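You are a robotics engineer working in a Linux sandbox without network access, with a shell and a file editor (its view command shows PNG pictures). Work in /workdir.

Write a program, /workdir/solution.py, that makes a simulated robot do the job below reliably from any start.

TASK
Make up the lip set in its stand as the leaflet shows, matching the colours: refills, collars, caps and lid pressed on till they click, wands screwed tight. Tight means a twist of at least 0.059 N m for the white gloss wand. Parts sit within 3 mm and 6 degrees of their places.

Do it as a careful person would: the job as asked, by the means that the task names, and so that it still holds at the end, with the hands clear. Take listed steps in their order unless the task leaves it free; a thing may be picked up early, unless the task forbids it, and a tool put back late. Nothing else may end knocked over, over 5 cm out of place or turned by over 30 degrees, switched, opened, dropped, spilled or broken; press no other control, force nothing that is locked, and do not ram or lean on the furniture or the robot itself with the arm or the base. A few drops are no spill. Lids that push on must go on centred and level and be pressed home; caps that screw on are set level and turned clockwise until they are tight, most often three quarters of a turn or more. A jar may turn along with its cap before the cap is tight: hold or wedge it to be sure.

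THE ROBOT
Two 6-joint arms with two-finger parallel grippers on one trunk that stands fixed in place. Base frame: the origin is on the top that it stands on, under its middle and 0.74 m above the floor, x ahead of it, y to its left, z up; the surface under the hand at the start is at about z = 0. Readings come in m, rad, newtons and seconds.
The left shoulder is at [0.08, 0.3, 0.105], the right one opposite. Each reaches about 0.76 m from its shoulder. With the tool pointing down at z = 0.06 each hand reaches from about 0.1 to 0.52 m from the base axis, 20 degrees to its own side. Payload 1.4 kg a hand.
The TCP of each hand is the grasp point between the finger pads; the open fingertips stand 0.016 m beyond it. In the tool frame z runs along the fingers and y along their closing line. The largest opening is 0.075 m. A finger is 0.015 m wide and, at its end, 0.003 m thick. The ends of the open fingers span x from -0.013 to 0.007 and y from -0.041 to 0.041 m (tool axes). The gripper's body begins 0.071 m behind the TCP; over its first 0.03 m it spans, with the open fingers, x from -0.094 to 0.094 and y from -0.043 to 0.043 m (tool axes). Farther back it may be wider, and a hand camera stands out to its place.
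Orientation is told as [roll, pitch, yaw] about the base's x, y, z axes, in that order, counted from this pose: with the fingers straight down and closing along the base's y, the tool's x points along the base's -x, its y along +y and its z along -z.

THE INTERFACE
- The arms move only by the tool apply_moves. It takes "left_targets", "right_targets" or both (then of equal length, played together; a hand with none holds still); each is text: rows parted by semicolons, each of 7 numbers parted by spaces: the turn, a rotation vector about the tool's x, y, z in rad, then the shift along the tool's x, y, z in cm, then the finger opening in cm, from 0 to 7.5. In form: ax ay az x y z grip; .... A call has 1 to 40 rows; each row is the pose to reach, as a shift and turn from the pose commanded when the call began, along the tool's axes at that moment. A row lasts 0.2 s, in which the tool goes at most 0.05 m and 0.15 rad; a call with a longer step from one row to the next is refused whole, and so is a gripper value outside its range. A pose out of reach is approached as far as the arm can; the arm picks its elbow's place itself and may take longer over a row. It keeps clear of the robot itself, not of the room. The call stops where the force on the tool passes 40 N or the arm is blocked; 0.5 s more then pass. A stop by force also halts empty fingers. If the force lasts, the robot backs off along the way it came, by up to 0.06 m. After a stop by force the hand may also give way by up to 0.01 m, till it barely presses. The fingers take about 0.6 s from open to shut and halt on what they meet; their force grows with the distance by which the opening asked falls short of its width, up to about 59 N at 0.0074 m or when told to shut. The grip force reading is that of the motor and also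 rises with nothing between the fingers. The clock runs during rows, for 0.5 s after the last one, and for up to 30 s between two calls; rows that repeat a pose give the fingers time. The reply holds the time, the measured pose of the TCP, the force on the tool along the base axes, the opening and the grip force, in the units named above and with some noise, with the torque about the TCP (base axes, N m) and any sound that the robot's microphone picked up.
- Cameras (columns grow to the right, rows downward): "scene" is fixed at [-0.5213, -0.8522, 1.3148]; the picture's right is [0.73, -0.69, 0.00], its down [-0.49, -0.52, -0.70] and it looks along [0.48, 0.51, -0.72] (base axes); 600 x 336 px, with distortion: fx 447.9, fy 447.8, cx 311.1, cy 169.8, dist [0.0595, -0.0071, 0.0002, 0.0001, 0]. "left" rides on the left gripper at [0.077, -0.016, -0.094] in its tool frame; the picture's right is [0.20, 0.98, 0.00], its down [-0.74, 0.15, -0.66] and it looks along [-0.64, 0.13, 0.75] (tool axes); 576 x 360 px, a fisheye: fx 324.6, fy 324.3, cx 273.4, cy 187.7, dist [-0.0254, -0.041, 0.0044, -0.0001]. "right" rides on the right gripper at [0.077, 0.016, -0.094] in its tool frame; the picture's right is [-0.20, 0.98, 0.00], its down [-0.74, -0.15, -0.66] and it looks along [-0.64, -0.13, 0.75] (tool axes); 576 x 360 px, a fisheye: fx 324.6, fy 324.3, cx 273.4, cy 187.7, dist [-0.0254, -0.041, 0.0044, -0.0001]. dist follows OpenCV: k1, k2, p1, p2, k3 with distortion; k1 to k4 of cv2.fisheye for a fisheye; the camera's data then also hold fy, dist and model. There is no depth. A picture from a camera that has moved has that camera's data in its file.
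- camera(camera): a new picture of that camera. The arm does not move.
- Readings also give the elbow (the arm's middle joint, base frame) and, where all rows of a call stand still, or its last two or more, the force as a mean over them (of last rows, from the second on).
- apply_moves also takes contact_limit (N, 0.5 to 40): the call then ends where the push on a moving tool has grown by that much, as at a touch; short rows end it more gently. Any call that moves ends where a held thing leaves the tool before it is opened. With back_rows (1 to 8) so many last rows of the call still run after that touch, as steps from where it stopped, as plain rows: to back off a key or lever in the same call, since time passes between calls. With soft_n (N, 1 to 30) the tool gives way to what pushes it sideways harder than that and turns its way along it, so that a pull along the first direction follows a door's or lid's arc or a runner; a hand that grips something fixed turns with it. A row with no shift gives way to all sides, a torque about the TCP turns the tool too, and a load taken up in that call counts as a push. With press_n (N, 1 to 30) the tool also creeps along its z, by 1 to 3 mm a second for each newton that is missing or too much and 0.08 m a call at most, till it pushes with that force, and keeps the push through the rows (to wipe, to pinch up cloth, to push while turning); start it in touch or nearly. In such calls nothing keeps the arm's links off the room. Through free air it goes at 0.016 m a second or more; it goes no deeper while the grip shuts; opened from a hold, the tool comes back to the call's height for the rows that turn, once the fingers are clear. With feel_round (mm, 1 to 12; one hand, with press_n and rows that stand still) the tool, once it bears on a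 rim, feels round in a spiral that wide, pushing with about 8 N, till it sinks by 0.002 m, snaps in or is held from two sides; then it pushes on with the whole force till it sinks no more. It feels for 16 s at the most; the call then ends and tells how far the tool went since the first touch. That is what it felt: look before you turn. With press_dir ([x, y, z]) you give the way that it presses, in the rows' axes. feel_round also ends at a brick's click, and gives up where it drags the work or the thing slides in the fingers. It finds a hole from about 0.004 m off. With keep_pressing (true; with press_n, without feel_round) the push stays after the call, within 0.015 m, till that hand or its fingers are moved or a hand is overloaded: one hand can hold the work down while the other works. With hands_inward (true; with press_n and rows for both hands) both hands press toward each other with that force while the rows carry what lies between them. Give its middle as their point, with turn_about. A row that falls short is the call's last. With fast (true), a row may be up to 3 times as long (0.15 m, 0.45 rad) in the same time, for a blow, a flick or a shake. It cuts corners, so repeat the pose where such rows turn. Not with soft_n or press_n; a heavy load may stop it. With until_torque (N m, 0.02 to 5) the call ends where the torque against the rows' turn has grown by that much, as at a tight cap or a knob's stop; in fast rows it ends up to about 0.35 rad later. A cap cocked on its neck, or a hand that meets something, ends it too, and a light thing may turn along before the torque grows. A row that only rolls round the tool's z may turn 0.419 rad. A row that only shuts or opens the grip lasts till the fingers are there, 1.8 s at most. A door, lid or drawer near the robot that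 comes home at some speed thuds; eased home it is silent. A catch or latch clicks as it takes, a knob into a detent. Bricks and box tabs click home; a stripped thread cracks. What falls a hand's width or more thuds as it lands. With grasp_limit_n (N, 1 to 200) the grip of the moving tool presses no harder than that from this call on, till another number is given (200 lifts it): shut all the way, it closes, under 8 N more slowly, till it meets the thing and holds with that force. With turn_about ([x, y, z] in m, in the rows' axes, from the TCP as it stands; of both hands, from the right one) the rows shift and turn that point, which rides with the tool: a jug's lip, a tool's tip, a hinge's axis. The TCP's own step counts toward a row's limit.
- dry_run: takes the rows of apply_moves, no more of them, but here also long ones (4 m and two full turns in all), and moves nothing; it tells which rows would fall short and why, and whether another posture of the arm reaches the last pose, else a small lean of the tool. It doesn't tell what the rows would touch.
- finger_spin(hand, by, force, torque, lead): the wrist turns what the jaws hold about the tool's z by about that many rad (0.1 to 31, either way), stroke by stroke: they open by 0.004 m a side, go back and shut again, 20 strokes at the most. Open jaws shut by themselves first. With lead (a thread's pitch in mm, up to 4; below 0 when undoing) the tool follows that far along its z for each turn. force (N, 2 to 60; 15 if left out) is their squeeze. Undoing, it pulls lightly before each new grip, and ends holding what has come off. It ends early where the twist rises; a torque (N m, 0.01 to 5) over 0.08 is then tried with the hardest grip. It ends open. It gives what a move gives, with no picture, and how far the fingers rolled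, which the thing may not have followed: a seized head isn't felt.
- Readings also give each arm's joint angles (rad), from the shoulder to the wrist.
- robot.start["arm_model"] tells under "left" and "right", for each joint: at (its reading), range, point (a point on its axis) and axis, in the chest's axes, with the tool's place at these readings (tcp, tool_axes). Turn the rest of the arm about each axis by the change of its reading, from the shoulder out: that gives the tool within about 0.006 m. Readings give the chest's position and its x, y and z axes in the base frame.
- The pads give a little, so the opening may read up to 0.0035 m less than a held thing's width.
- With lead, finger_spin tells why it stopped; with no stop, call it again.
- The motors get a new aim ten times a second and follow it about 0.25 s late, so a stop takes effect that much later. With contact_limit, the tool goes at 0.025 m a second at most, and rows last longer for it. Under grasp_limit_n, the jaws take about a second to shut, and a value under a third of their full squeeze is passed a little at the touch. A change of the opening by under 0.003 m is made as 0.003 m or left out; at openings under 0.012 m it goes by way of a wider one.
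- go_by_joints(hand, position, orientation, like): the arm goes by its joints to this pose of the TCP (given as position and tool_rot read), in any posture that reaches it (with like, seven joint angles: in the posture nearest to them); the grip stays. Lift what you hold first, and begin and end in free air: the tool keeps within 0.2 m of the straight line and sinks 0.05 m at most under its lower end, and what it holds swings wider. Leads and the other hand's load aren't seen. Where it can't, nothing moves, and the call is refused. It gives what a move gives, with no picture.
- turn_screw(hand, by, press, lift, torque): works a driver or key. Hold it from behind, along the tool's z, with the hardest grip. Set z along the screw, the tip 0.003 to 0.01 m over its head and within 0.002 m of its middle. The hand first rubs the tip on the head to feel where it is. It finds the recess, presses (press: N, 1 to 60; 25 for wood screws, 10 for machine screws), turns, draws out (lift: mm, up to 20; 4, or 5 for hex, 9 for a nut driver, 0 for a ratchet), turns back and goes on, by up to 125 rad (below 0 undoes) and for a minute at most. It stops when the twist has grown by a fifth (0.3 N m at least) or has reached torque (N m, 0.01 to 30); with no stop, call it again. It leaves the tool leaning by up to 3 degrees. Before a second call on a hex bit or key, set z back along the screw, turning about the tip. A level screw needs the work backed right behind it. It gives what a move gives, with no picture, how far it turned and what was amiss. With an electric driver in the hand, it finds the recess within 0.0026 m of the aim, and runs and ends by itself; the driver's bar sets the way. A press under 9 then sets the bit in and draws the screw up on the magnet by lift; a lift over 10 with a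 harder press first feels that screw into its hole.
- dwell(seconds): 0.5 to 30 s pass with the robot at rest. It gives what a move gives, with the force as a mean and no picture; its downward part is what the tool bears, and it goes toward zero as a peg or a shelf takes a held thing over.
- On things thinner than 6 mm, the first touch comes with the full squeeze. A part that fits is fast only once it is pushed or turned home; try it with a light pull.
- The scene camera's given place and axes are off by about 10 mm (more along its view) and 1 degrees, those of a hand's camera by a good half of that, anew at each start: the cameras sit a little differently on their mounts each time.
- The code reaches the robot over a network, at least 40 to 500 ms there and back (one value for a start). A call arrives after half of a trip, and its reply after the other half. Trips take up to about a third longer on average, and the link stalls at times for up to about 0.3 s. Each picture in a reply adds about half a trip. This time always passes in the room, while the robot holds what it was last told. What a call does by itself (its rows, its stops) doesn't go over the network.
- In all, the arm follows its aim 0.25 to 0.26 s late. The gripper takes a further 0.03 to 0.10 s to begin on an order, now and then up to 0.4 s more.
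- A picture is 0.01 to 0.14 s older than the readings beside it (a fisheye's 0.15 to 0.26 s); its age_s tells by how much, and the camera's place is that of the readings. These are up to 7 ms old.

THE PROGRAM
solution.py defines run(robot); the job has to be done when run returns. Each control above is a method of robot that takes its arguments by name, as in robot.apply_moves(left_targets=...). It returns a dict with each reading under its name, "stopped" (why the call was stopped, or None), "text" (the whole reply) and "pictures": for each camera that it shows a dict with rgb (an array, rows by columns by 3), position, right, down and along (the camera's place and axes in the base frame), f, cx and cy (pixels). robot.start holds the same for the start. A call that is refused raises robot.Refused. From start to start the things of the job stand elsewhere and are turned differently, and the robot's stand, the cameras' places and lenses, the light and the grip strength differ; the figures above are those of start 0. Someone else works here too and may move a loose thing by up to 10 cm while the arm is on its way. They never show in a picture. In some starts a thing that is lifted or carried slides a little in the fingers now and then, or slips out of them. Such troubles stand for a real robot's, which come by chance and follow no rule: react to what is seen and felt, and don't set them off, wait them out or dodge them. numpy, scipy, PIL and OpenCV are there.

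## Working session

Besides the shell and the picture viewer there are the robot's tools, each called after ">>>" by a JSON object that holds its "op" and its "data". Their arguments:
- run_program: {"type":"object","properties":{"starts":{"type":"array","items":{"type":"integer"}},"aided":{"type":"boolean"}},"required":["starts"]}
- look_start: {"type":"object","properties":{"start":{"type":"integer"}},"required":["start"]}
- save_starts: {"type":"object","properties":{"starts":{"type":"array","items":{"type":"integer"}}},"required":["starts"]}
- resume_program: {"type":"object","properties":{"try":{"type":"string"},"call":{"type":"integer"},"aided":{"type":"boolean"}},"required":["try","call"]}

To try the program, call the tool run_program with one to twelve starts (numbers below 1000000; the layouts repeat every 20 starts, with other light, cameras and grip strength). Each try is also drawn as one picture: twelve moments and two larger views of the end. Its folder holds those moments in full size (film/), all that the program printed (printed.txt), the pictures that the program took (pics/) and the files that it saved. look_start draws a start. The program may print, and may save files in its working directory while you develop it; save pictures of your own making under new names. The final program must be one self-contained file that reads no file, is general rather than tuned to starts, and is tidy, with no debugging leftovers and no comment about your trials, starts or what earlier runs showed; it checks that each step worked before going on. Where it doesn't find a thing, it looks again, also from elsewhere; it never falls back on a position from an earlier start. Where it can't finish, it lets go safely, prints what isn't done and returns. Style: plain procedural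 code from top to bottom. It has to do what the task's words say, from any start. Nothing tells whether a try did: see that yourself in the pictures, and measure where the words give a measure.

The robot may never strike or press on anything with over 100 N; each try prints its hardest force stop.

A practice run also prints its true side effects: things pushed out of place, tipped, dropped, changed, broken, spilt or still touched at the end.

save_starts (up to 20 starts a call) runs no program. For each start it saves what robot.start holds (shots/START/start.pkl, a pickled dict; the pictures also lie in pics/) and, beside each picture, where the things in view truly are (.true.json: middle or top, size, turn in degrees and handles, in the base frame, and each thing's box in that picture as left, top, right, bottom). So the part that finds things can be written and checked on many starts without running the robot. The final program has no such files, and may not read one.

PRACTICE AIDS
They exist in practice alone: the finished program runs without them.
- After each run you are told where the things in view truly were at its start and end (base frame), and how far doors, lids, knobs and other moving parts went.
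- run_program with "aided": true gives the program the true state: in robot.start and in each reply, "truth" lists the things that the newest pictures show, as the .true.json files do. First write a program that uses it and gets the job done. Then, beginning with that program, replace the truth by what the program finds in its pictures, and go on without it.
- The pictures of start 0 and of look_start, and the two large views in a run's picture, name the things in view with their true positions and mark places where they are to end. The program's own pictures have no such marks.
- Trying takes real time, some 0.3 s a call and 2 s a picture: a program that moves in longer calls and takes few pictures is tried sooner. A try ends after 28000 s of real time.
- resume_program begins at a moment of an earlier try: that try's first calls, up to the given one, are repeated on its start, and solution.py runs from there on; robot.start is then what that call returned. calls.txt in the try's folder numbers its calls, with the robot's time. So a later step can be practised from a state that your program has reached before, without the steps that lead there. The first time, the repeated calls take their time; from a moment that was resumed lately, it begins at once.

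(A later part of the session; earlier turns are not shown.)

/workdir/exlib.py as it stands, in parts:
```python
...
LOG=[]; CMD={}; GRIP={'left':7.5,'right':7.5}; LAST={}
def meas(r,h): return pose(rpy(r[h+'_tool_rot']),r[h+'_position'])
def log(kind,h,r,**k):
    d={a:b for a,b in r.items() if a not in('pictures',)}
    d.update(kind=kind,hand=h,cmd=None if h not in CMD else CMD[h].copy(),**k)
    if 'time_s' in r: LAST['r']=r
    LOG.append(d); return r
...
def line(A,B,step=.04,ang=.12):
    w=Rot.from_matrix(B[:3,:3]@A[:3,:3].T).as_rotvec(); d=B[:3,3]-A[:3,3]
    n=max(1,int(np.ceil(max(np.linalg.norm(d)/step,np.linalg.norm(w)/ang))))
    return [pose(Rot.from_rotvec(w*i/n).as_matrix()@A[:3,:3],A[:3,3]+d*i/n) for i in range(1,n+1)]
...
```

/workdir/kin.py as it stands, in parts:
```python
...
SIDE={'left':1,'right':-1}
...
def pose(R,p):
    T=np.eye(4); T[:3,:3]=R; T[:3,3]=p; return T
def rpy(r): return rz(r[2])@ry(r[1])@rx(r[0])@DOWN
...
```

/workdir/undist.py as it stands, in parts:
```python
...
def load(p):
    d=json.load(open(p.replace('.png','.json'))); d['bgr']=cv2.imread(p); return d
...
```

View /workdir/v/a.png

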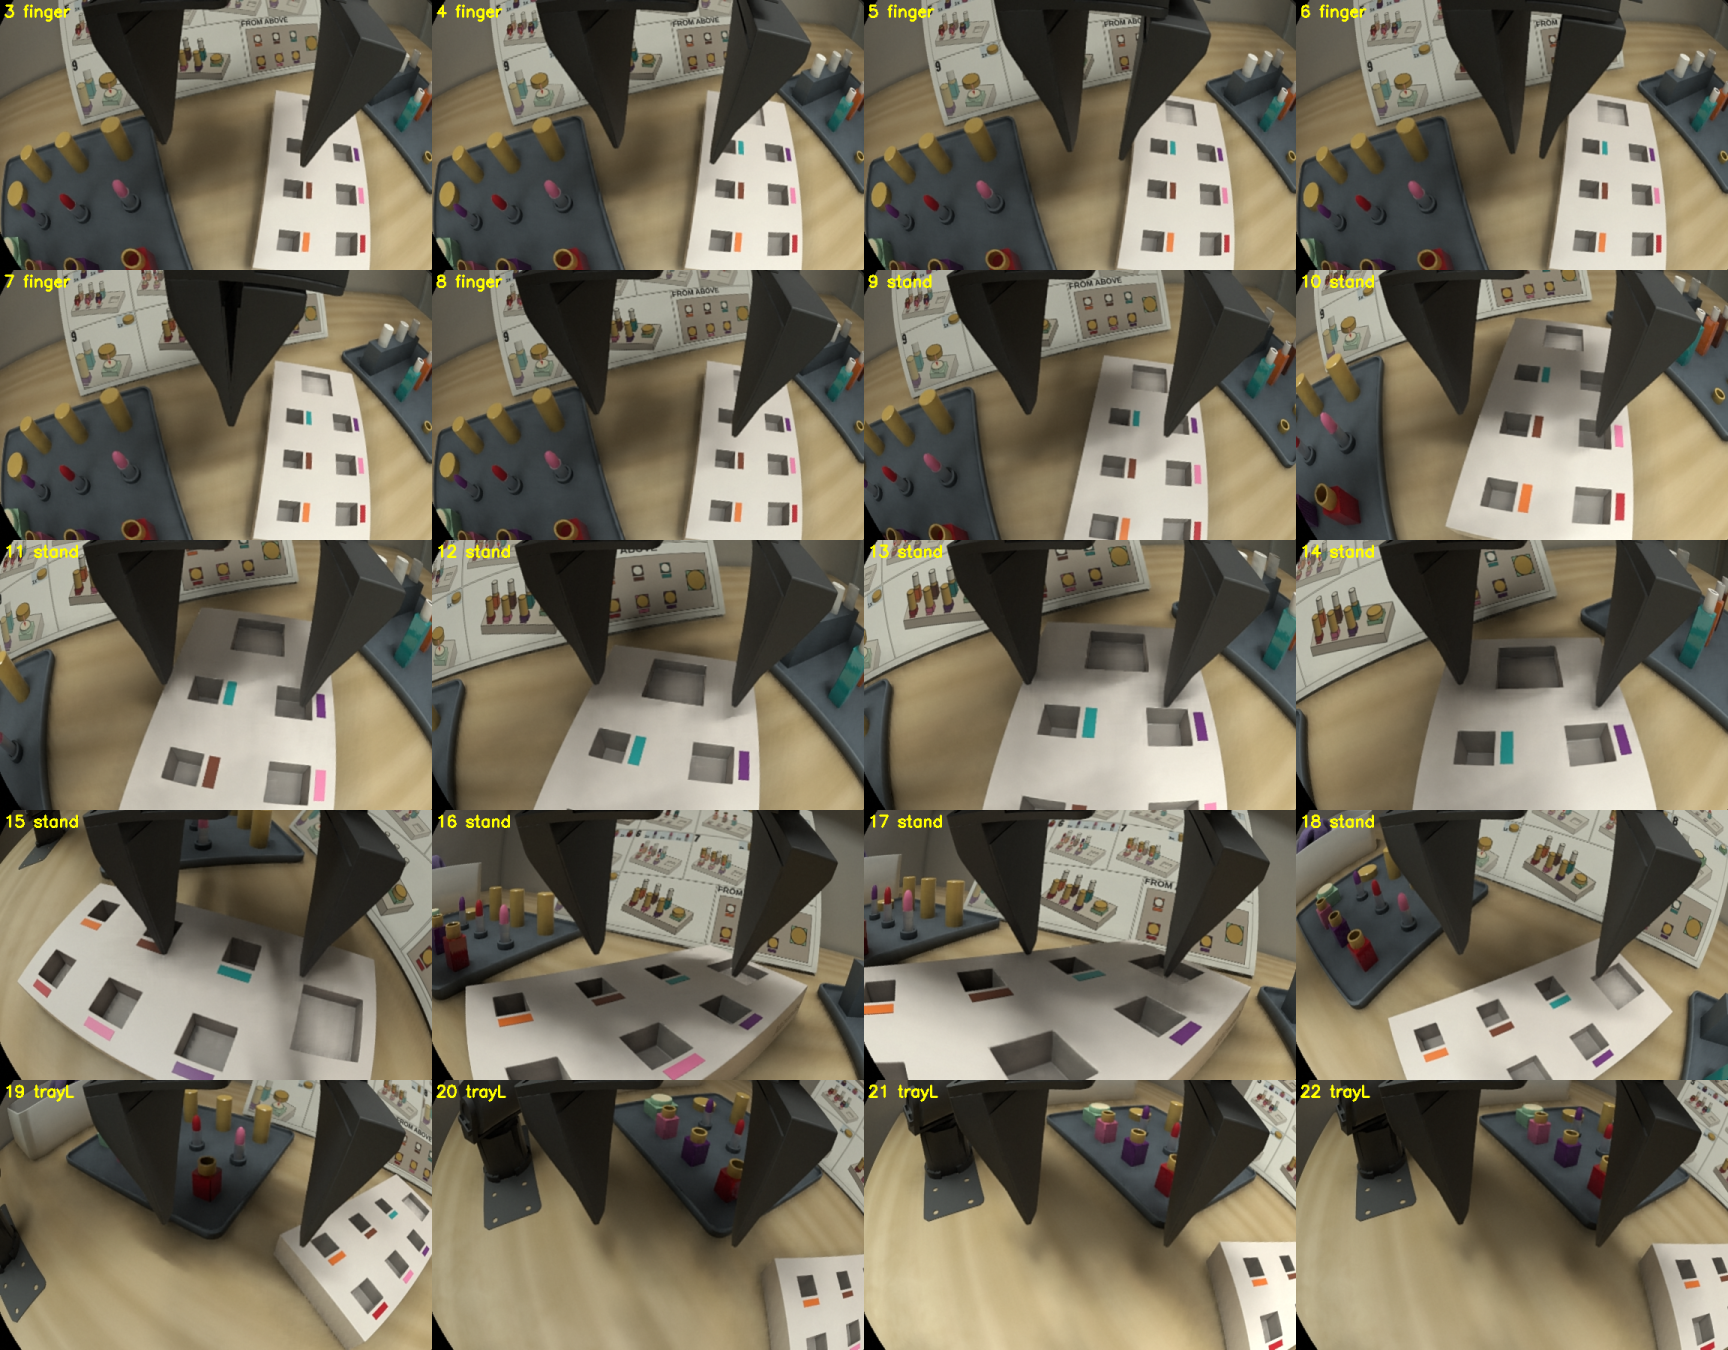

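View /workdir/v/b.png

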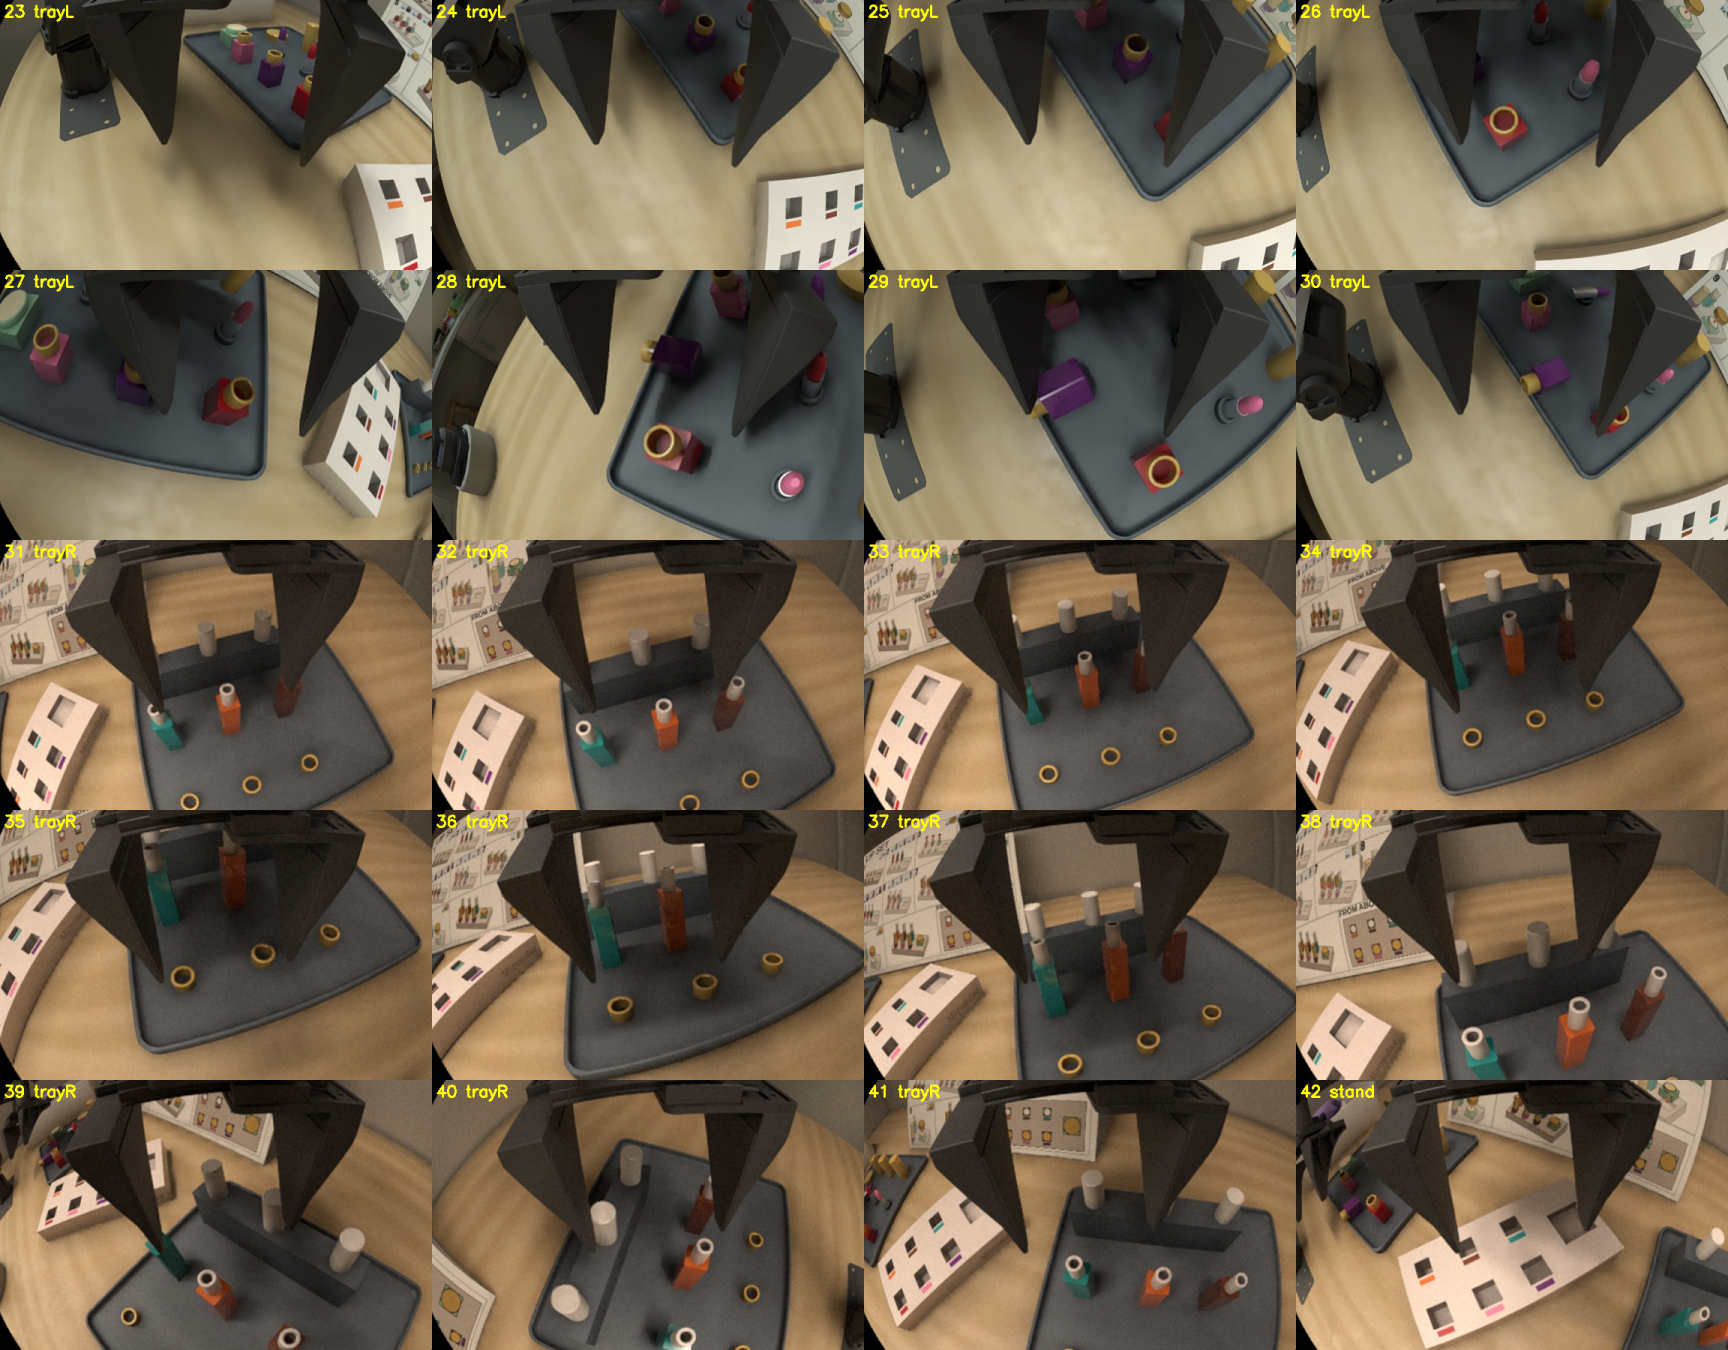

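```bash
cd /workdir; cat > vis0.py <<'E'
import numpy as np, cv2, pickle
from kin import *
def cam_pose(p): return pose(np.array([p['right'],p['down'],p['along']]).T,p['position'])
def project(p,P):
    r=np.hypot(P[...,0],P[...,1]); th=np.arctan2(r,P[...,2]); k=p['dist']; t2=th*th
    s=th*(1+t2*(k[0]+t2*(k[1]+t2*(k[2]+t2*k[3]))))/np.maximum(r,1e-12)
    return np.stack([p['f']*s*P[...,0]+p['cx'],p['fy']*s*P[...,1]+p['cy']],-1)
def rays(p,uv):
    uv=np.asarray(uv,float); x=(uv[...,0]-p['cx'])/p['f']; y=(uv[...,1]-p['cy'])/p['fy']; td=np.hypot(x,y); th=td.copy(); k=p['dist']
    for _ in range(12):
        t2=th*th; th=np.minimum(td/(1+t2*(k[0]+t2*(k[1]+t2*(k[2]+t2*k[3])))),1.4)
    s=np.sin(th)/np.maximum(td,1e-12)
    return np.stack([x*s,y*s,np.cos(th)],-1)
def tf(T,P): return np.asarray(P)@T[:3,:3].T+T[:3,3]
inv=np.linalg.inv
def ex(x): return pose(Rot.from_rotvec(x[:3]).as_matrix(),x[3:6])
def lg(T): return np.r_[Rot.from_matrix(T[:3,:3]).as_rotvec(),T[:3,3]]
def meas(r,h): return pose(rpy(r[h+'_tool_rot']),r[h+'_position'])
def pics(run): return [e for e in pickle.load(open(f'runs/{run}/log.pkl','rb')) if e['kind']=='pic']
def zoom(rgb,box,s,gamma=1,grid=20):
    x0,y0,x1,y1=box; im=(255*(rgb[y0:y1,x0:x1,::-1]/255.)**gamma).astype(np.uint8); im=cv2.resize(im,None,fx=s,fy=s,interpolation=cv2.INTER_CUBIC)
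    if grid:
        for x in range(-(-x0//grid)*grid,x1,grid): X=int((x-x0+.5)*s); cv2.line(im,(X,0),(X,8),(0,255,255)); cv2.putText(im,str(x),(X-12,20),0,.4,(0,255,255))
        for y in range(-(-y0//grid)*grid,y1,grid): Y=int((y-y0+.5)*s); cv2.line(im,(0,Y),(8,Y),(0,255,255)); cv2.putText(im,str(y),(10,Y+4),0,.4,(0,255,255))
        for x in range(-(-x0//grid)*grid,x1,grid):
            for y in range(-(-y0//grid)*grid,y1,grid): cv2.circle(im,(int((x-x0+.5)*s),int((y-y0+.5)*s)),1,(0,255,255),-1)
    return im
def dots(im,uv,box,s,col=(0,0,255)):
    for u,v in np.asarray(uv).reshape(-1,2):
        if np.isfinite(u) and abs(u)<2000 and abs(v)<2000: cv2.circle(im,(int((u-box[0]+.5)*s*8),int((v-box[1]+.5)*s*8)),8,col,-1,cv2.LINE_AA,3)
E
python3 - <<'E'
from vis0 import *
np.set_printoptions(precision=4,suppress=True,linewidth=170)
P=pics('005_start0')
for i in [2,3,4,5,6,7,8,43,44,45,46,47,48]:
    e=P[i]; h=e['hand']; X=inv(meas(e['reading'],h))@cam_pose(e['pic']); print(i,h,e['reading'][h+'_finger_gap'],lg(X))
box=(0,110,576,360)
cv2.imwrite('v/a.png',np.vstack([zoom(P[i]['pic']['rgb'],box,3,.55) for i in (3,5)]))
box=(0,110,576,360)
cv2.imwrite('v/b.png',np.vstack([zoom(P[i]['pic']['rgb'],box,3,.55) for i in (43,45)]))
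E
```

```text
2 left 0.0749 [-0.5989 -0.49    1.3045  0.0773 -0.0158 -0.0923]
3 left 0.0749 [-0.5984 -0.4897  1.3047  0.0773 -0.0157 -0.0923]
4 left 0.0502 [-0.5992 -0.4899  1.303   0.0773 -0.016  -0.0923]
5 left 0.0251 [-0.5981 -0.4892  1.3046  0.0771 -0.0157 -0.0924]
6 left 0.0129 [-0.6001 -0.4889  1.3055  0.0771 -0.016  -0.0922]
7 left 0.0 [-0.5995 -0.4874  1.3042  0.077  -0.0161 -0.0923]
8 left 0.0745 [-0.5988 -0.4888  1.3033  0.077  -0.016  -0.0923]
43 right 0.0749 [-0.5131 -0.6327  1.6901  0.0779  0.0151 -0.0932]
44 right 0.0502 [-0.5138 -0.6332  1.6896  0.0781  0.0151 -0.0932]
45 right 0.0251 [-0.5142 -0.6333  1.6893  0.078   0.0152 -0.0931]
46 right 0.0129 [-0.5126 -0.6323  1.6902  0.0778  0.0153 -0.0932]
47 right 0.0 [-0.5129 -0.6323  1.6895  0.0776  0.0151 -0.0934]
48 right 0.0749 [-0.5136 -0.6335  1.6893  0.0777  0.0152 -0.0933]
```

View /workdir/v/a.png

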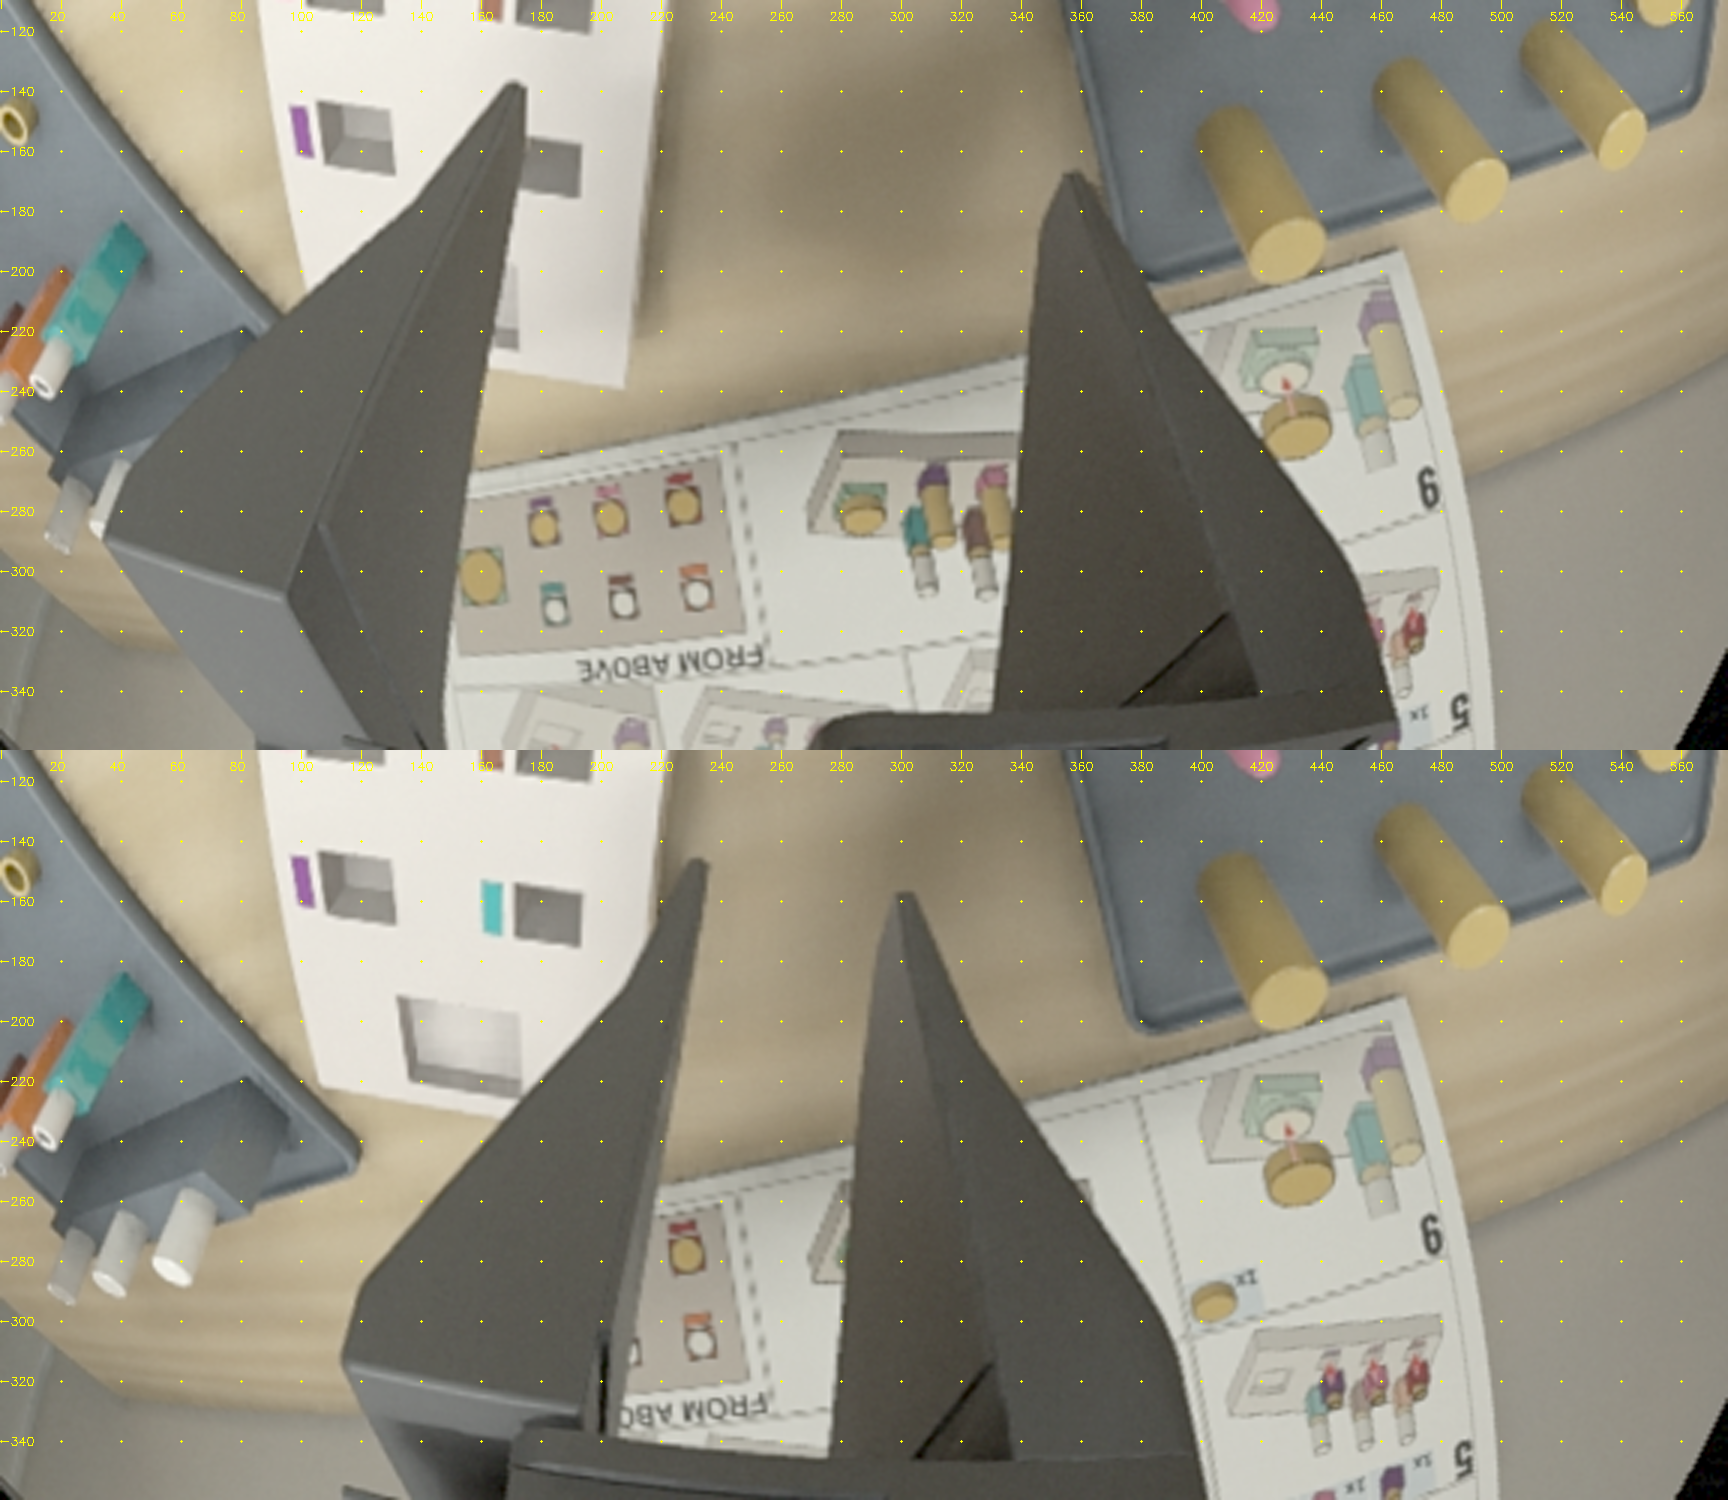

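View /workdir/v/b.png

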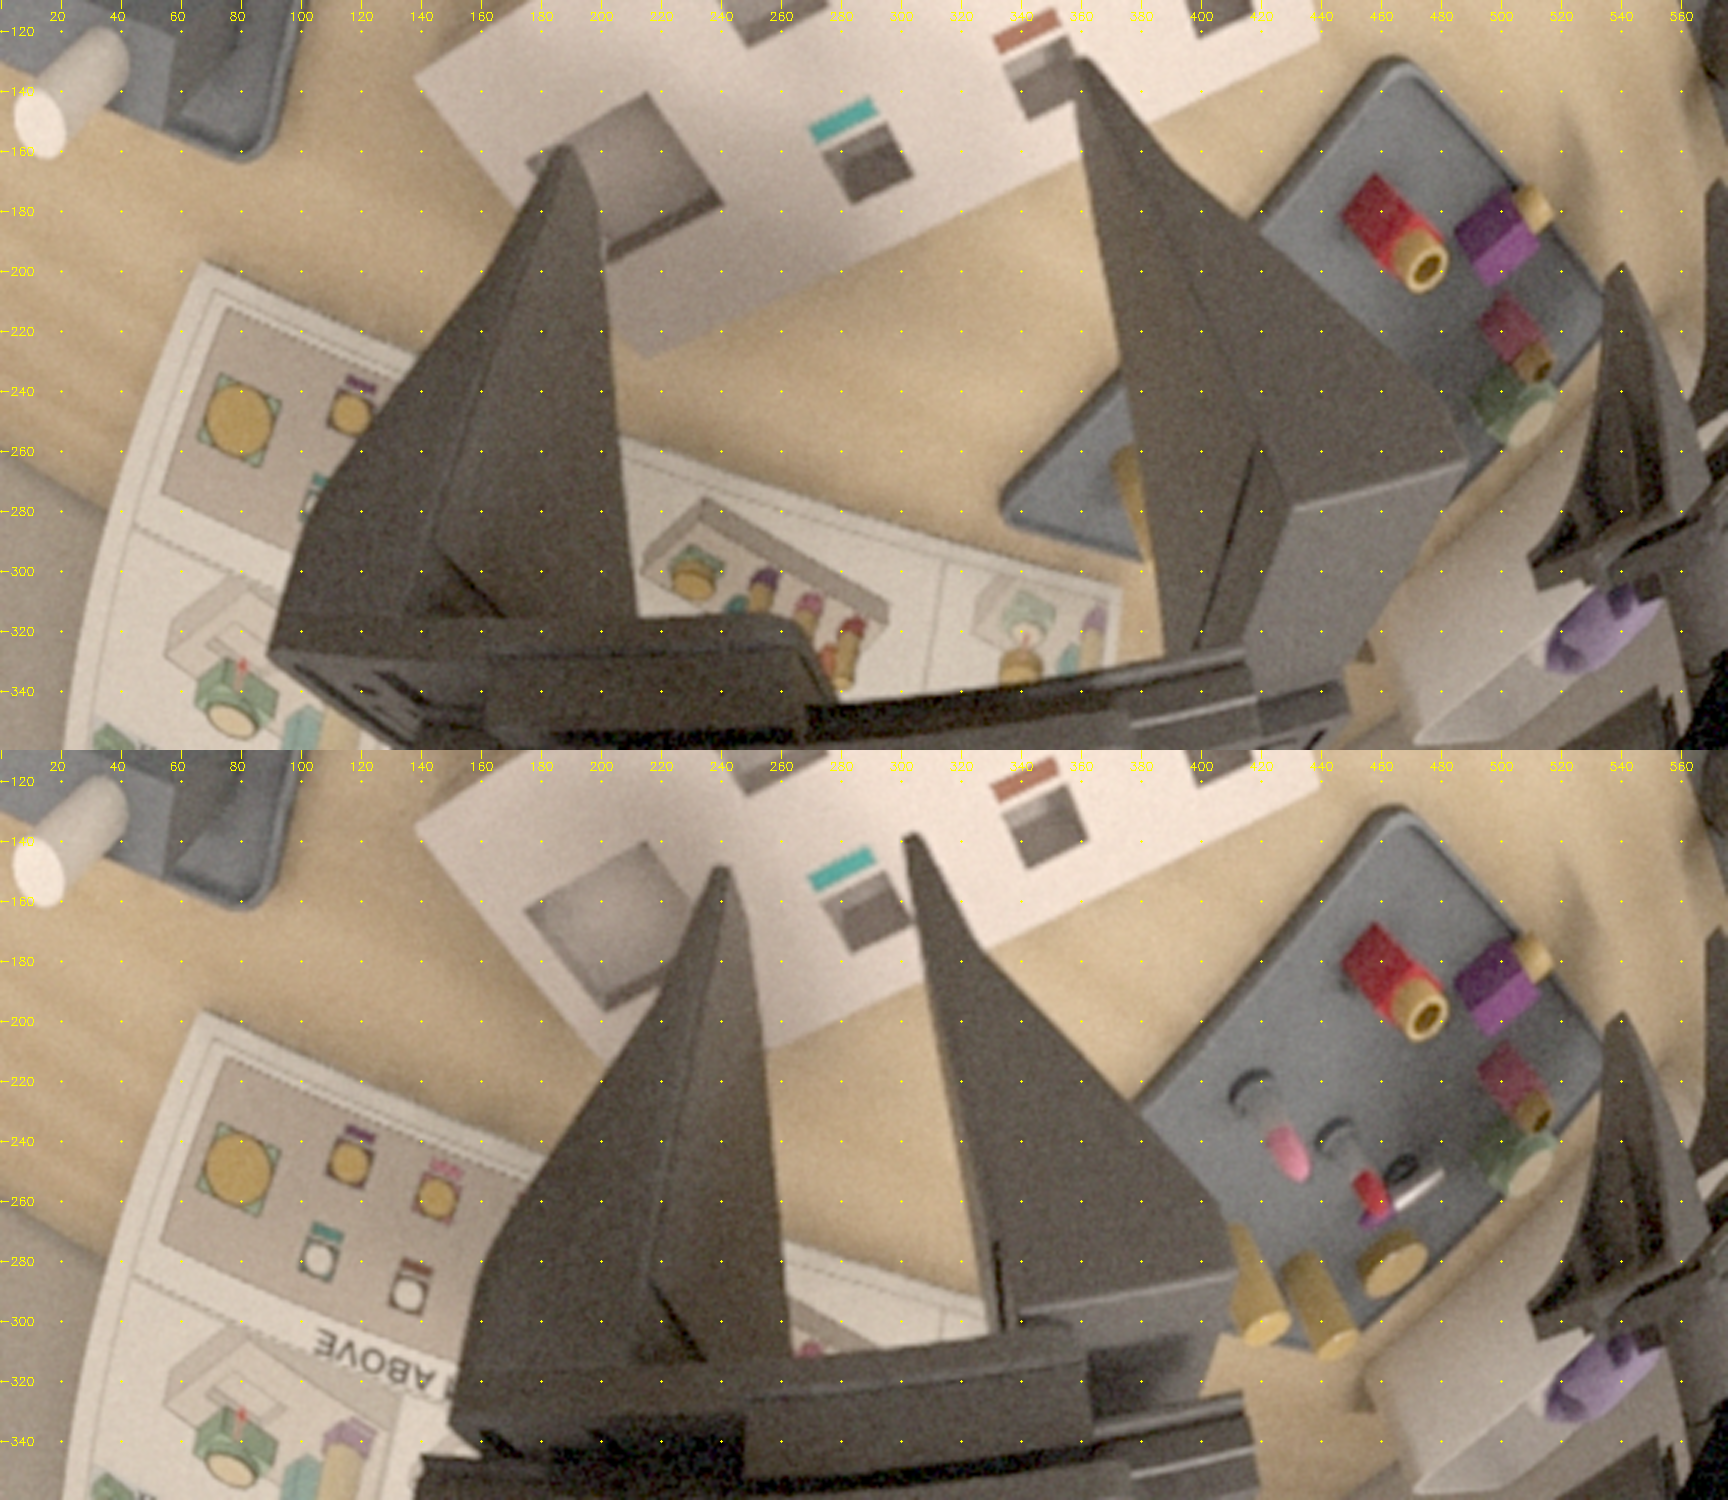

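```bash
cd /workdir; python3 - <<'E'
from vis0 import *
np.set_printoptions(precision=4,suppress=True,linewidth=170)
P=pics('005_start0')
for h in ['left','right']:
    Xs=np.array([lg(inv(meas(e['reading'],h))@cam_pose(e['pic'])) for e in P if e['hand']==h]); print(h,Xs.mean(0),Xs.std(0))
    Xs=[]
    for s in range(20):
        d=pickle.load(open(f'shots/{s}/start.pkl','rb')); Xs.append(lg(inv(meas(d,h))@cam_pose(d['pictures'][h])))
    Xs=np.array(Xs); print(Xs.mean(0),Xs.std(0)); print(ex(Xs.mean(0)))
    print({tuple(np.r_[d['f'],d['fy'],d['cx'],d['cy'],d['dist']]) for d in [pickle.load(open(f'shots/{s}/start.pkl','rb'))['pictures'][h] for s in range(20)]})
p=P[3]['pic']; X=inv(meas(P[3]['reading'],'left'))@cam_pose(p)
def tri(a,b,s):
    r1=X[:3,:3]@rays(p,a); r2=X[:3,:3]@rays(p,b); d=np.array([0,s*(.0749-.0251)/2,0])
    t=np.linalg.lstsq(np.c_[r1,-r2],d,rcond=None)[0]; return X[:3,3]+r1*t[0], np.linalg.norm(r1*t[0]-r2*t[1]-d)
for a,b in [((168,138),(229,147)),((175,139),(235,148)),((138,177),(208,189)),((45,264),(120,287)),((35,289),(114,311)),((106,284),(199,303)),((95,308),(196,333))]: print('A',*tri(a,b,-1))
for a,b in [((354,168),(298,158)),((360,168),(304,158)),((390,217),(325,209)),((446,293),(390,298)),((465,348),(401,348)),((346,187),(292,176)),((330,346),(276,345)),((409,314),(330,314))]: print('B',*tri(a,b,1))
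E
```

```text
left [-0.599  -0.4884  1.3038  0.0772 -0.0161 -0.0923] [0.0012 0.0013 0.0032 0.0003 0.0005 0.0002]
[-0.5993 -0.4882  1.3037  0.0772 -0.0159 -0.092 ] [0.0014 0.0013 0.001  0.0004 0.0004 0.0005]
[[ 0.2029 -0.7385 -0.643   0.0772]
 [ 0.9792  0.1532  0.133  -0.0159]
 [ 0.0003 -0.6566  0.7542 -0.092 ]
 [ 0.      0.      0.      1.    ]]
{(np.float64(324.6), np.float64(324.3), np.float64(273.4), np.float64(187.7), np.float64(-0.0254), np.float64(-0.041), np.float64(0.0044), np.float64(-0.0001))}
right [-0.514  -0.6332  1.6901  0.0775  0.0152 -0.0932] [0.001  0.0009 0.0006 0.0005 0.0002 0.0002]
[-0.5148 -0.6328  1.6899  0.0771  0.0159 -0.0932] [0.0013 0.0012 0.0011 0.0007 0.0008 0.0001]
[[-0.203  -0.7385 -0.643   0.0771]
 [ 0.9792 -0.153  -0.1335  0.0159]
 [ 0.0002 -0.6567  0.7541 -0.0932]
 [ 0.      0.      0.      1.    ]]
{(np.float64(324.6), np.float64(324.3), np.float64(273.4), np.float64(187.7), np.float64(-0.0254), np.float64(-0.041), np.float64(0.0044), np.float64(-0.0001))}
A [ 0.0044 -0.0436  0.0132] 6.894076213871209e-05
A [ 0.0028 -0.0412  0.0156] 4.9293148045892965e-05
A [ 0.0041 -0.0479 -0.0119] 0.0002848174183020123
A [ 0.0033 -0.0658 -0.0533] 0.000504920835181446
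A [ 0.0044 -0.065  -0.0625] 0.0008715314211582506
A [ 0.0045 -0.0444 -0.0546] 6.175668868430537e-05
A [ 0.0079 -0.044  -0.0636] 0.0007054389529598657
B [0.0032 0.0346 0.0155] 6.394648835787862e-05
B [0.0045 0.0367 0.0146] 0.00011731624505350387
B [ 0.0072  0.041  -0.0162] 0.0004289808468246294
B [-0.0021  0.064  -0.0423] 0.001673454814559742
B [ 0.0069  0.0566 -0.0686] 0.0027072819419218575
B [-0.0068  0.0342  0.0143] 0.000879093703678603
B [-0.055   0.0375 -0.04  ] 0.0005059776692470313
B [ 0.0056  0.0389 -0.0545] 0.00016778461060902925
```

```bash
cd /workdir; cat >> vis0.py <<'E'
def prep(p):
    if 'img' not in p: p['img']=cv2.GaussianBlur(p['rgb'].astype(np.float32),(0,0),.6)
    return p['img']
STEP=.5
def profiles(p,uv,n,R,wide=(-1.5,0,1.5)):
    s=np.arange(-R,R+1e-6,STEP); t=np.stack([-n[:,1],n[:,0]],1); out=0
    for w in wide:
        m=((uv+w*t)[:,None]+n[:,None]*s[None,:,None]).astype(np.float32)
        out=out+cv2.remap(prep(p),m[...,0],m[...,1],cv2.INTER_CUBIC,borderMode=cv2.BORDER_REPLICATE)
    return s,out/len(wide)
def search(p,uv,n,R,pol=None,floor=2.0):
    s,pr=profiles(p,uv,n,R+1.5)
    g=(pr[:,2:]-pr[:,:-2]); s=s[1:-1]
    m=np.linalg.norm(g,axis=2)
    if pol is not None:
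        m=np.where(pol[:,None]*g.sum(2)<0,0,m)
    pk=(m[:,1:-1]>=m[:,:-2])&(m[:,1:-1]>m[:,2:])
    sc=np.where(pk,np.sqrt(m[:,1:-1])*np.exp(-.5*(s[1:-1]/(R*.7))**2),0)
    k=sc.argmax(1)+1; i=np.arange(len(k)); a,b,c=m[i,k-1],m[i,k],m[i,k+1]
    d=s[k]+STEP*.5*(a-c)/np.minimum(a-2*b+c,-1e-6)
    good=(sc.max(1)>0)&(b>floor)
    return np.where(good,d,0),np.where(good,b,0)
def normals(p,P,T):
    uv=project(p,P); d=project(p,P+1e-4*T)-uv; d/=np.maximum(np.linalg.norm(d,axis=1,keepdims=True),1e-9)
    return uv,np.stack([d[:,1],-d[:,0]],1)
def inside(p,uv,m=4):
    return (uv[:,0]>m)&(uv[:,0]<575-m)&(uv[:,1]>m)&(uv[:,1]<359-m)&(np.hypot(uv[:,0]-p['cx'],uv[:,1]-p['cy'])<305)
E
cat > fingers.py <<'E'
from vis0 import *
from scipy.optimize import least_squares
from scipy.sparse import lil_matrix
np.set_printoptions(precision=4,suppress=True,linewidth=170)
# vertices x,e,z
V0=np.array([[.005,0,.016],[.005,.0025,.016],[.005,.007,-.013],[.005,.025,-.053],[.005,.025,-.0625],[-.008,0,.014],[-.050,0,-.035]]*2)
SEG=[(1,2,.1,.9,8,1),(2,3,.05,.92,14,1),(3,4,.25,.8,3,1),(5,6,.08,.8,14,-1),(0,5,.25,.8,3,-1),(0,1,.4,.6,2,1)]
def pts(V,h,gap):
    P=[];T=[];pol=[]
    for f,s in enumerate([-1,1]):
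        W=V[7*f:7*f+7].copy(); W[:,1]=s*SIDE[h]*(gap/2+W[:,1])
        for a,b,t0,t1,n,o in SEG:
            t=np.linspace(t0,t1,n)[:,None]; P.append(W[a]+(W[b]-W[a])*t); T.append(np.tile((W[b]-W[a])/np.linalg.norm(W[b]-W[a]),(n,1))); pol+= [o*s*SIDE[h]]*n
    return np.vstack(P),np.vstack(T),np.array(pol)
X0={'left':ex([-0.5993,-0.4882,1.3037,0.077,-0.016,-0.094]),'right':ex([-0.5148,-0.6328,1.6899,0.077,0.016,-0.094])}
def Xof(h,x): return pose(Rot.from_rotvec(x[:3]).as_matrix()@X0[h][:3,:3],X0[h][:3,3]+x[3:])
if __name__=='__main__':
    obs=[]; cams=[]
    for s in range(20):
        d=pickle.load(open(f'shots/{s}/start.pkl','rb'))
        for h in ['left','right']: obs.append((len(cams),h,d['pictures'][h],.0749)); cams.append(h)
    P5=pics('005_start0')
    for i in [3,4,9,10,11,12,15,18,20,43,44,49,50,51,52,54]:
        e=P5[i]; h=e['hand']; obs.append((int(h=='right'),h,e['pic'],e['reading'][h+'_finger_gap']))
    V=V0.copy(); C=np.zeros((len(cams),6))
    for c,h,p,g in obs[:40]:
        P,T,pol=pts(V,h,g); gray=cv2.GaussianBlur(np.log(p['rgb'].astype(np.float32).sum(2)+30),(0,0),2.0)
        G=np.stack(np.meshgrid(*[np.arange(-.012,.0121,.001)]*3),-1).reshape(-1,3)
        Ti=inv(X0[h]); uv0,n=normals(p,tf(Ti,P),T@Ti[:3,:3].T)
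        uv=project(p,(P[None]-X0[h][:3,3]-G[:,None])@X0[h][:3,:3]).astype(np.float32); n=n.astype(np.float32)
        f=lambda m:cv2.remap(gray,m[...,0],m[...,1],cv2.INTER_LINEAR,borderMode=cv2.BORDER_REPLICATE)
        sc=np.clip((f(uv+2*n)-f(uv-2*n))*pol,-.1,.3).mean(1); C[c,3:]=G[sc.argmax()]
    print(C[:,3:].mean(0),C[:,3:].std(0))
    for R in [6,5,4,3,2,2,2]:
        M=[]
        for c,h,p,g in obs:
            P,T,pol=pts(V,h,g); Ti=inv(Xof(h,C[c])); uv,n=normals(p,tf(Ti,P),T@Ti[:3,:3].T); d,w=search(p,uv,n,R,pol); w=np.clip(w/12,0,1)*inside(p,uv)
            M.append((uv+n*d[:,None],n,w))
        def res(x,parts=False):
            V=x[:42].reshape(-1,3)*1e-3; C=x[42:].reshape(-1,6)*1e-3; r=[]
            for (c,h,p,g),(m,n,w) in zip(obs,M):
                P,_,_=pts(V,h,g); r.append(((project(p,tf(inv(Xof(h,C[c])),P))-m)*n).sum(1)*w)
            if parts: return r
            e=V[[0,5,6,7,12,13],1]
            return np.r_[np.concatenate(r)/.3,(V-V0).ravel()/.004,(e-e.mean())/.0001,(V[:7]-V[7:]).ravel()/.0005,(C/np.r_[[.008]*3,[.004]*3]).ravel()]
        x0=np.r_[V.ravel(),C.ravel()]*1e3; n=len(M[0][2]); N=len(res(x0)); S=lil_matrix((N,len(x0))); S[:N-C.size,:42]=1
        for k,(c,*_) in enumerate(obs): S[k*n:k*n+n,42+6*c:48+6*c]=1
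        for k in range(C.size): S[N-C.size+k,42+k]=1
        from scipy.optimize._numdiff import approx_derivative,group_columns
        grp=group_columns(S); x=x0
        for it in range(4):
            r=res(x); J=approx_derivative(res,x,sparsity=(S,grp),abs_step=1e-3,method='2-point').toarray(); w=np.ones(N); k=n*len(obs); w[:k]=1/(1+(r[:k]/(R*.7))**2)
            x=x-np.linalg.solve(J.T@(J*w[:,None]),J.T@(w*r))
        V=x[:42].reshape(-1,3)*1e-3; C=x[42:].reshape(-1,6)*1e-3
        r=np.array(res(x,True)); print(R,np.median(abs(r[r!=0])),r.std())
    print(V); print(C.mean(0),C.std(0)); print(np.round(np.median(r,0),2)); print(np.round(r.std(1),2)); print(C[:6])
    pickle.dump((V,C),open('fingers.pkl','wb'))
    ims=[]
    for k in [0,1,2,3,41,50]:
        c,h,p,g=obs[k]; box=(20,110,520,360); im=zoom(p['rgb'],box,1.8,.55,0); dots(im,project(p,tf(inv(Xof(h,C[c])),pts(V,h,g)[0])),box,1.8); ims.append(im)
    cv2.imwrite('v/a.png',np.vstack([np.hstack(ims[i:i+2]) for i in (0,2,4)]))
E
time python3 fingers.py
```

```text
[ 0.0004 -0.001   0.0011] [0.0047 0.0041 0.006 ]
6 0.14432113303572747 0.5565633674092595
5 0.14684751429145426 0.6215661776071629
4 0.14176627136038195 0.5825480565239197
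3 0.1347210241699041 0.502496941261488
2 0.12222871761252634 0.310079950987912
2 0.11970332176764081 0.30392885109515005
2 0.11883803611480297 0.30005457996232787
[[ 0.0036  0.0001  0.0162]
 [ 0.0054  0.0023  0.0147]
 [ 0.0053  0.0072 -0.0126]
 [ 0.0052  0.0246 -0.0543]
 [ 0.0054  0.0245 -0.0607]
 [-0.0104 -0.0001  0.014 ]
 [-0.0541  0.001  -0.0466]
 [ 0.004   0.0003  0.0158]
 [ 0.0056  0.0024  0.0148]
 [ 0.0057  0.0071 -0.0124]
 [ 0.0058  0.0225 -0.0495]
 [ 0.0044  0.0239 -0.0607]
 [-0.0083  0.0003  0.0153]
 [-0.0545  0.0006 -0.0462]]
[-0.0029  0.0003 -0.0011  0.0003 -0.0013  0.0004] [0.0057 0.0065 0.0062 0.0047 0.004  0.006 ]
[ 0.05  0.03  0.02 -0.    0.    0.01  0.02  0.05  0.01  0.03 -0.01 -0.04 -0.01  0.03 -0.    0.04  0.    0.   -0.    0.    0.   -0.02 -0.02 -0.03 -0.03 -0.02 -0.03 -0.09
 -0.07 -0.03 -0.02 -0.04  0.07  0.04  0.22  0.22  0.    0.2   0.09 -0.03 -0.07 -0.01 -0.06 -0.01 -0.    0.01  0.01  0.   -0.01 -0.   -0.02  0.   -0.02 -0.02  0.02  0.
  0.   -0.02  0.01 -0.03  0.    0.01  0.02  0.02 -0.01  0.01 -0.04 -0.02 -0.03 -0.19 -0.03 -0.05 -0.01  0.    0.    0.04  0.03  0.02  0.02  0.03  0.   -0.08 -0.06 -0.04
  0.01  0.    0.03 -0.  ]
[0.34 0.44 0.24 0.24 0.27 0.27 0.23 0.26 0.24 0.23 0.22 0.27 0.28 0.27 0.25 0.23 0.3  0.3  0.34 0.36 0.35 0.26 0.21 0.27 0.21 0.36 0.36 0.26 0.23 0.38 0.33 0.29 0.28
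 0.3  0.3  0.23 0.32 0.27 0.23 0.21 0.34 0.44 0.26 0.22 0.34 0.22 0.22 0.22 0.24 0.41 0.45 0.29 0.33 0.47 0.33 0.35]
[[-0.0082  0.012   0.0009 -0.0006  0.0026  0.0013]
 [-0.0117 -0.0004 -0.009   0.0031 -0.0016 -0.0091]
 [-0.0066 -0.0024 -0.0051  0.0006  0.008   0.0016]
 [-0.0032 -0.0066 -0.0004 -0.0067  0.0011  0.0059]
 [ 0.0037  0.0055 -0.0096  0.0003 -0.0063 -0.0089]
 [-0.0089  0.0044 -0.0021 -0.0032 -0.0077 -0.0019]]
real	0m18.835s
user	0m21.562s
sys	0m0.669s
```

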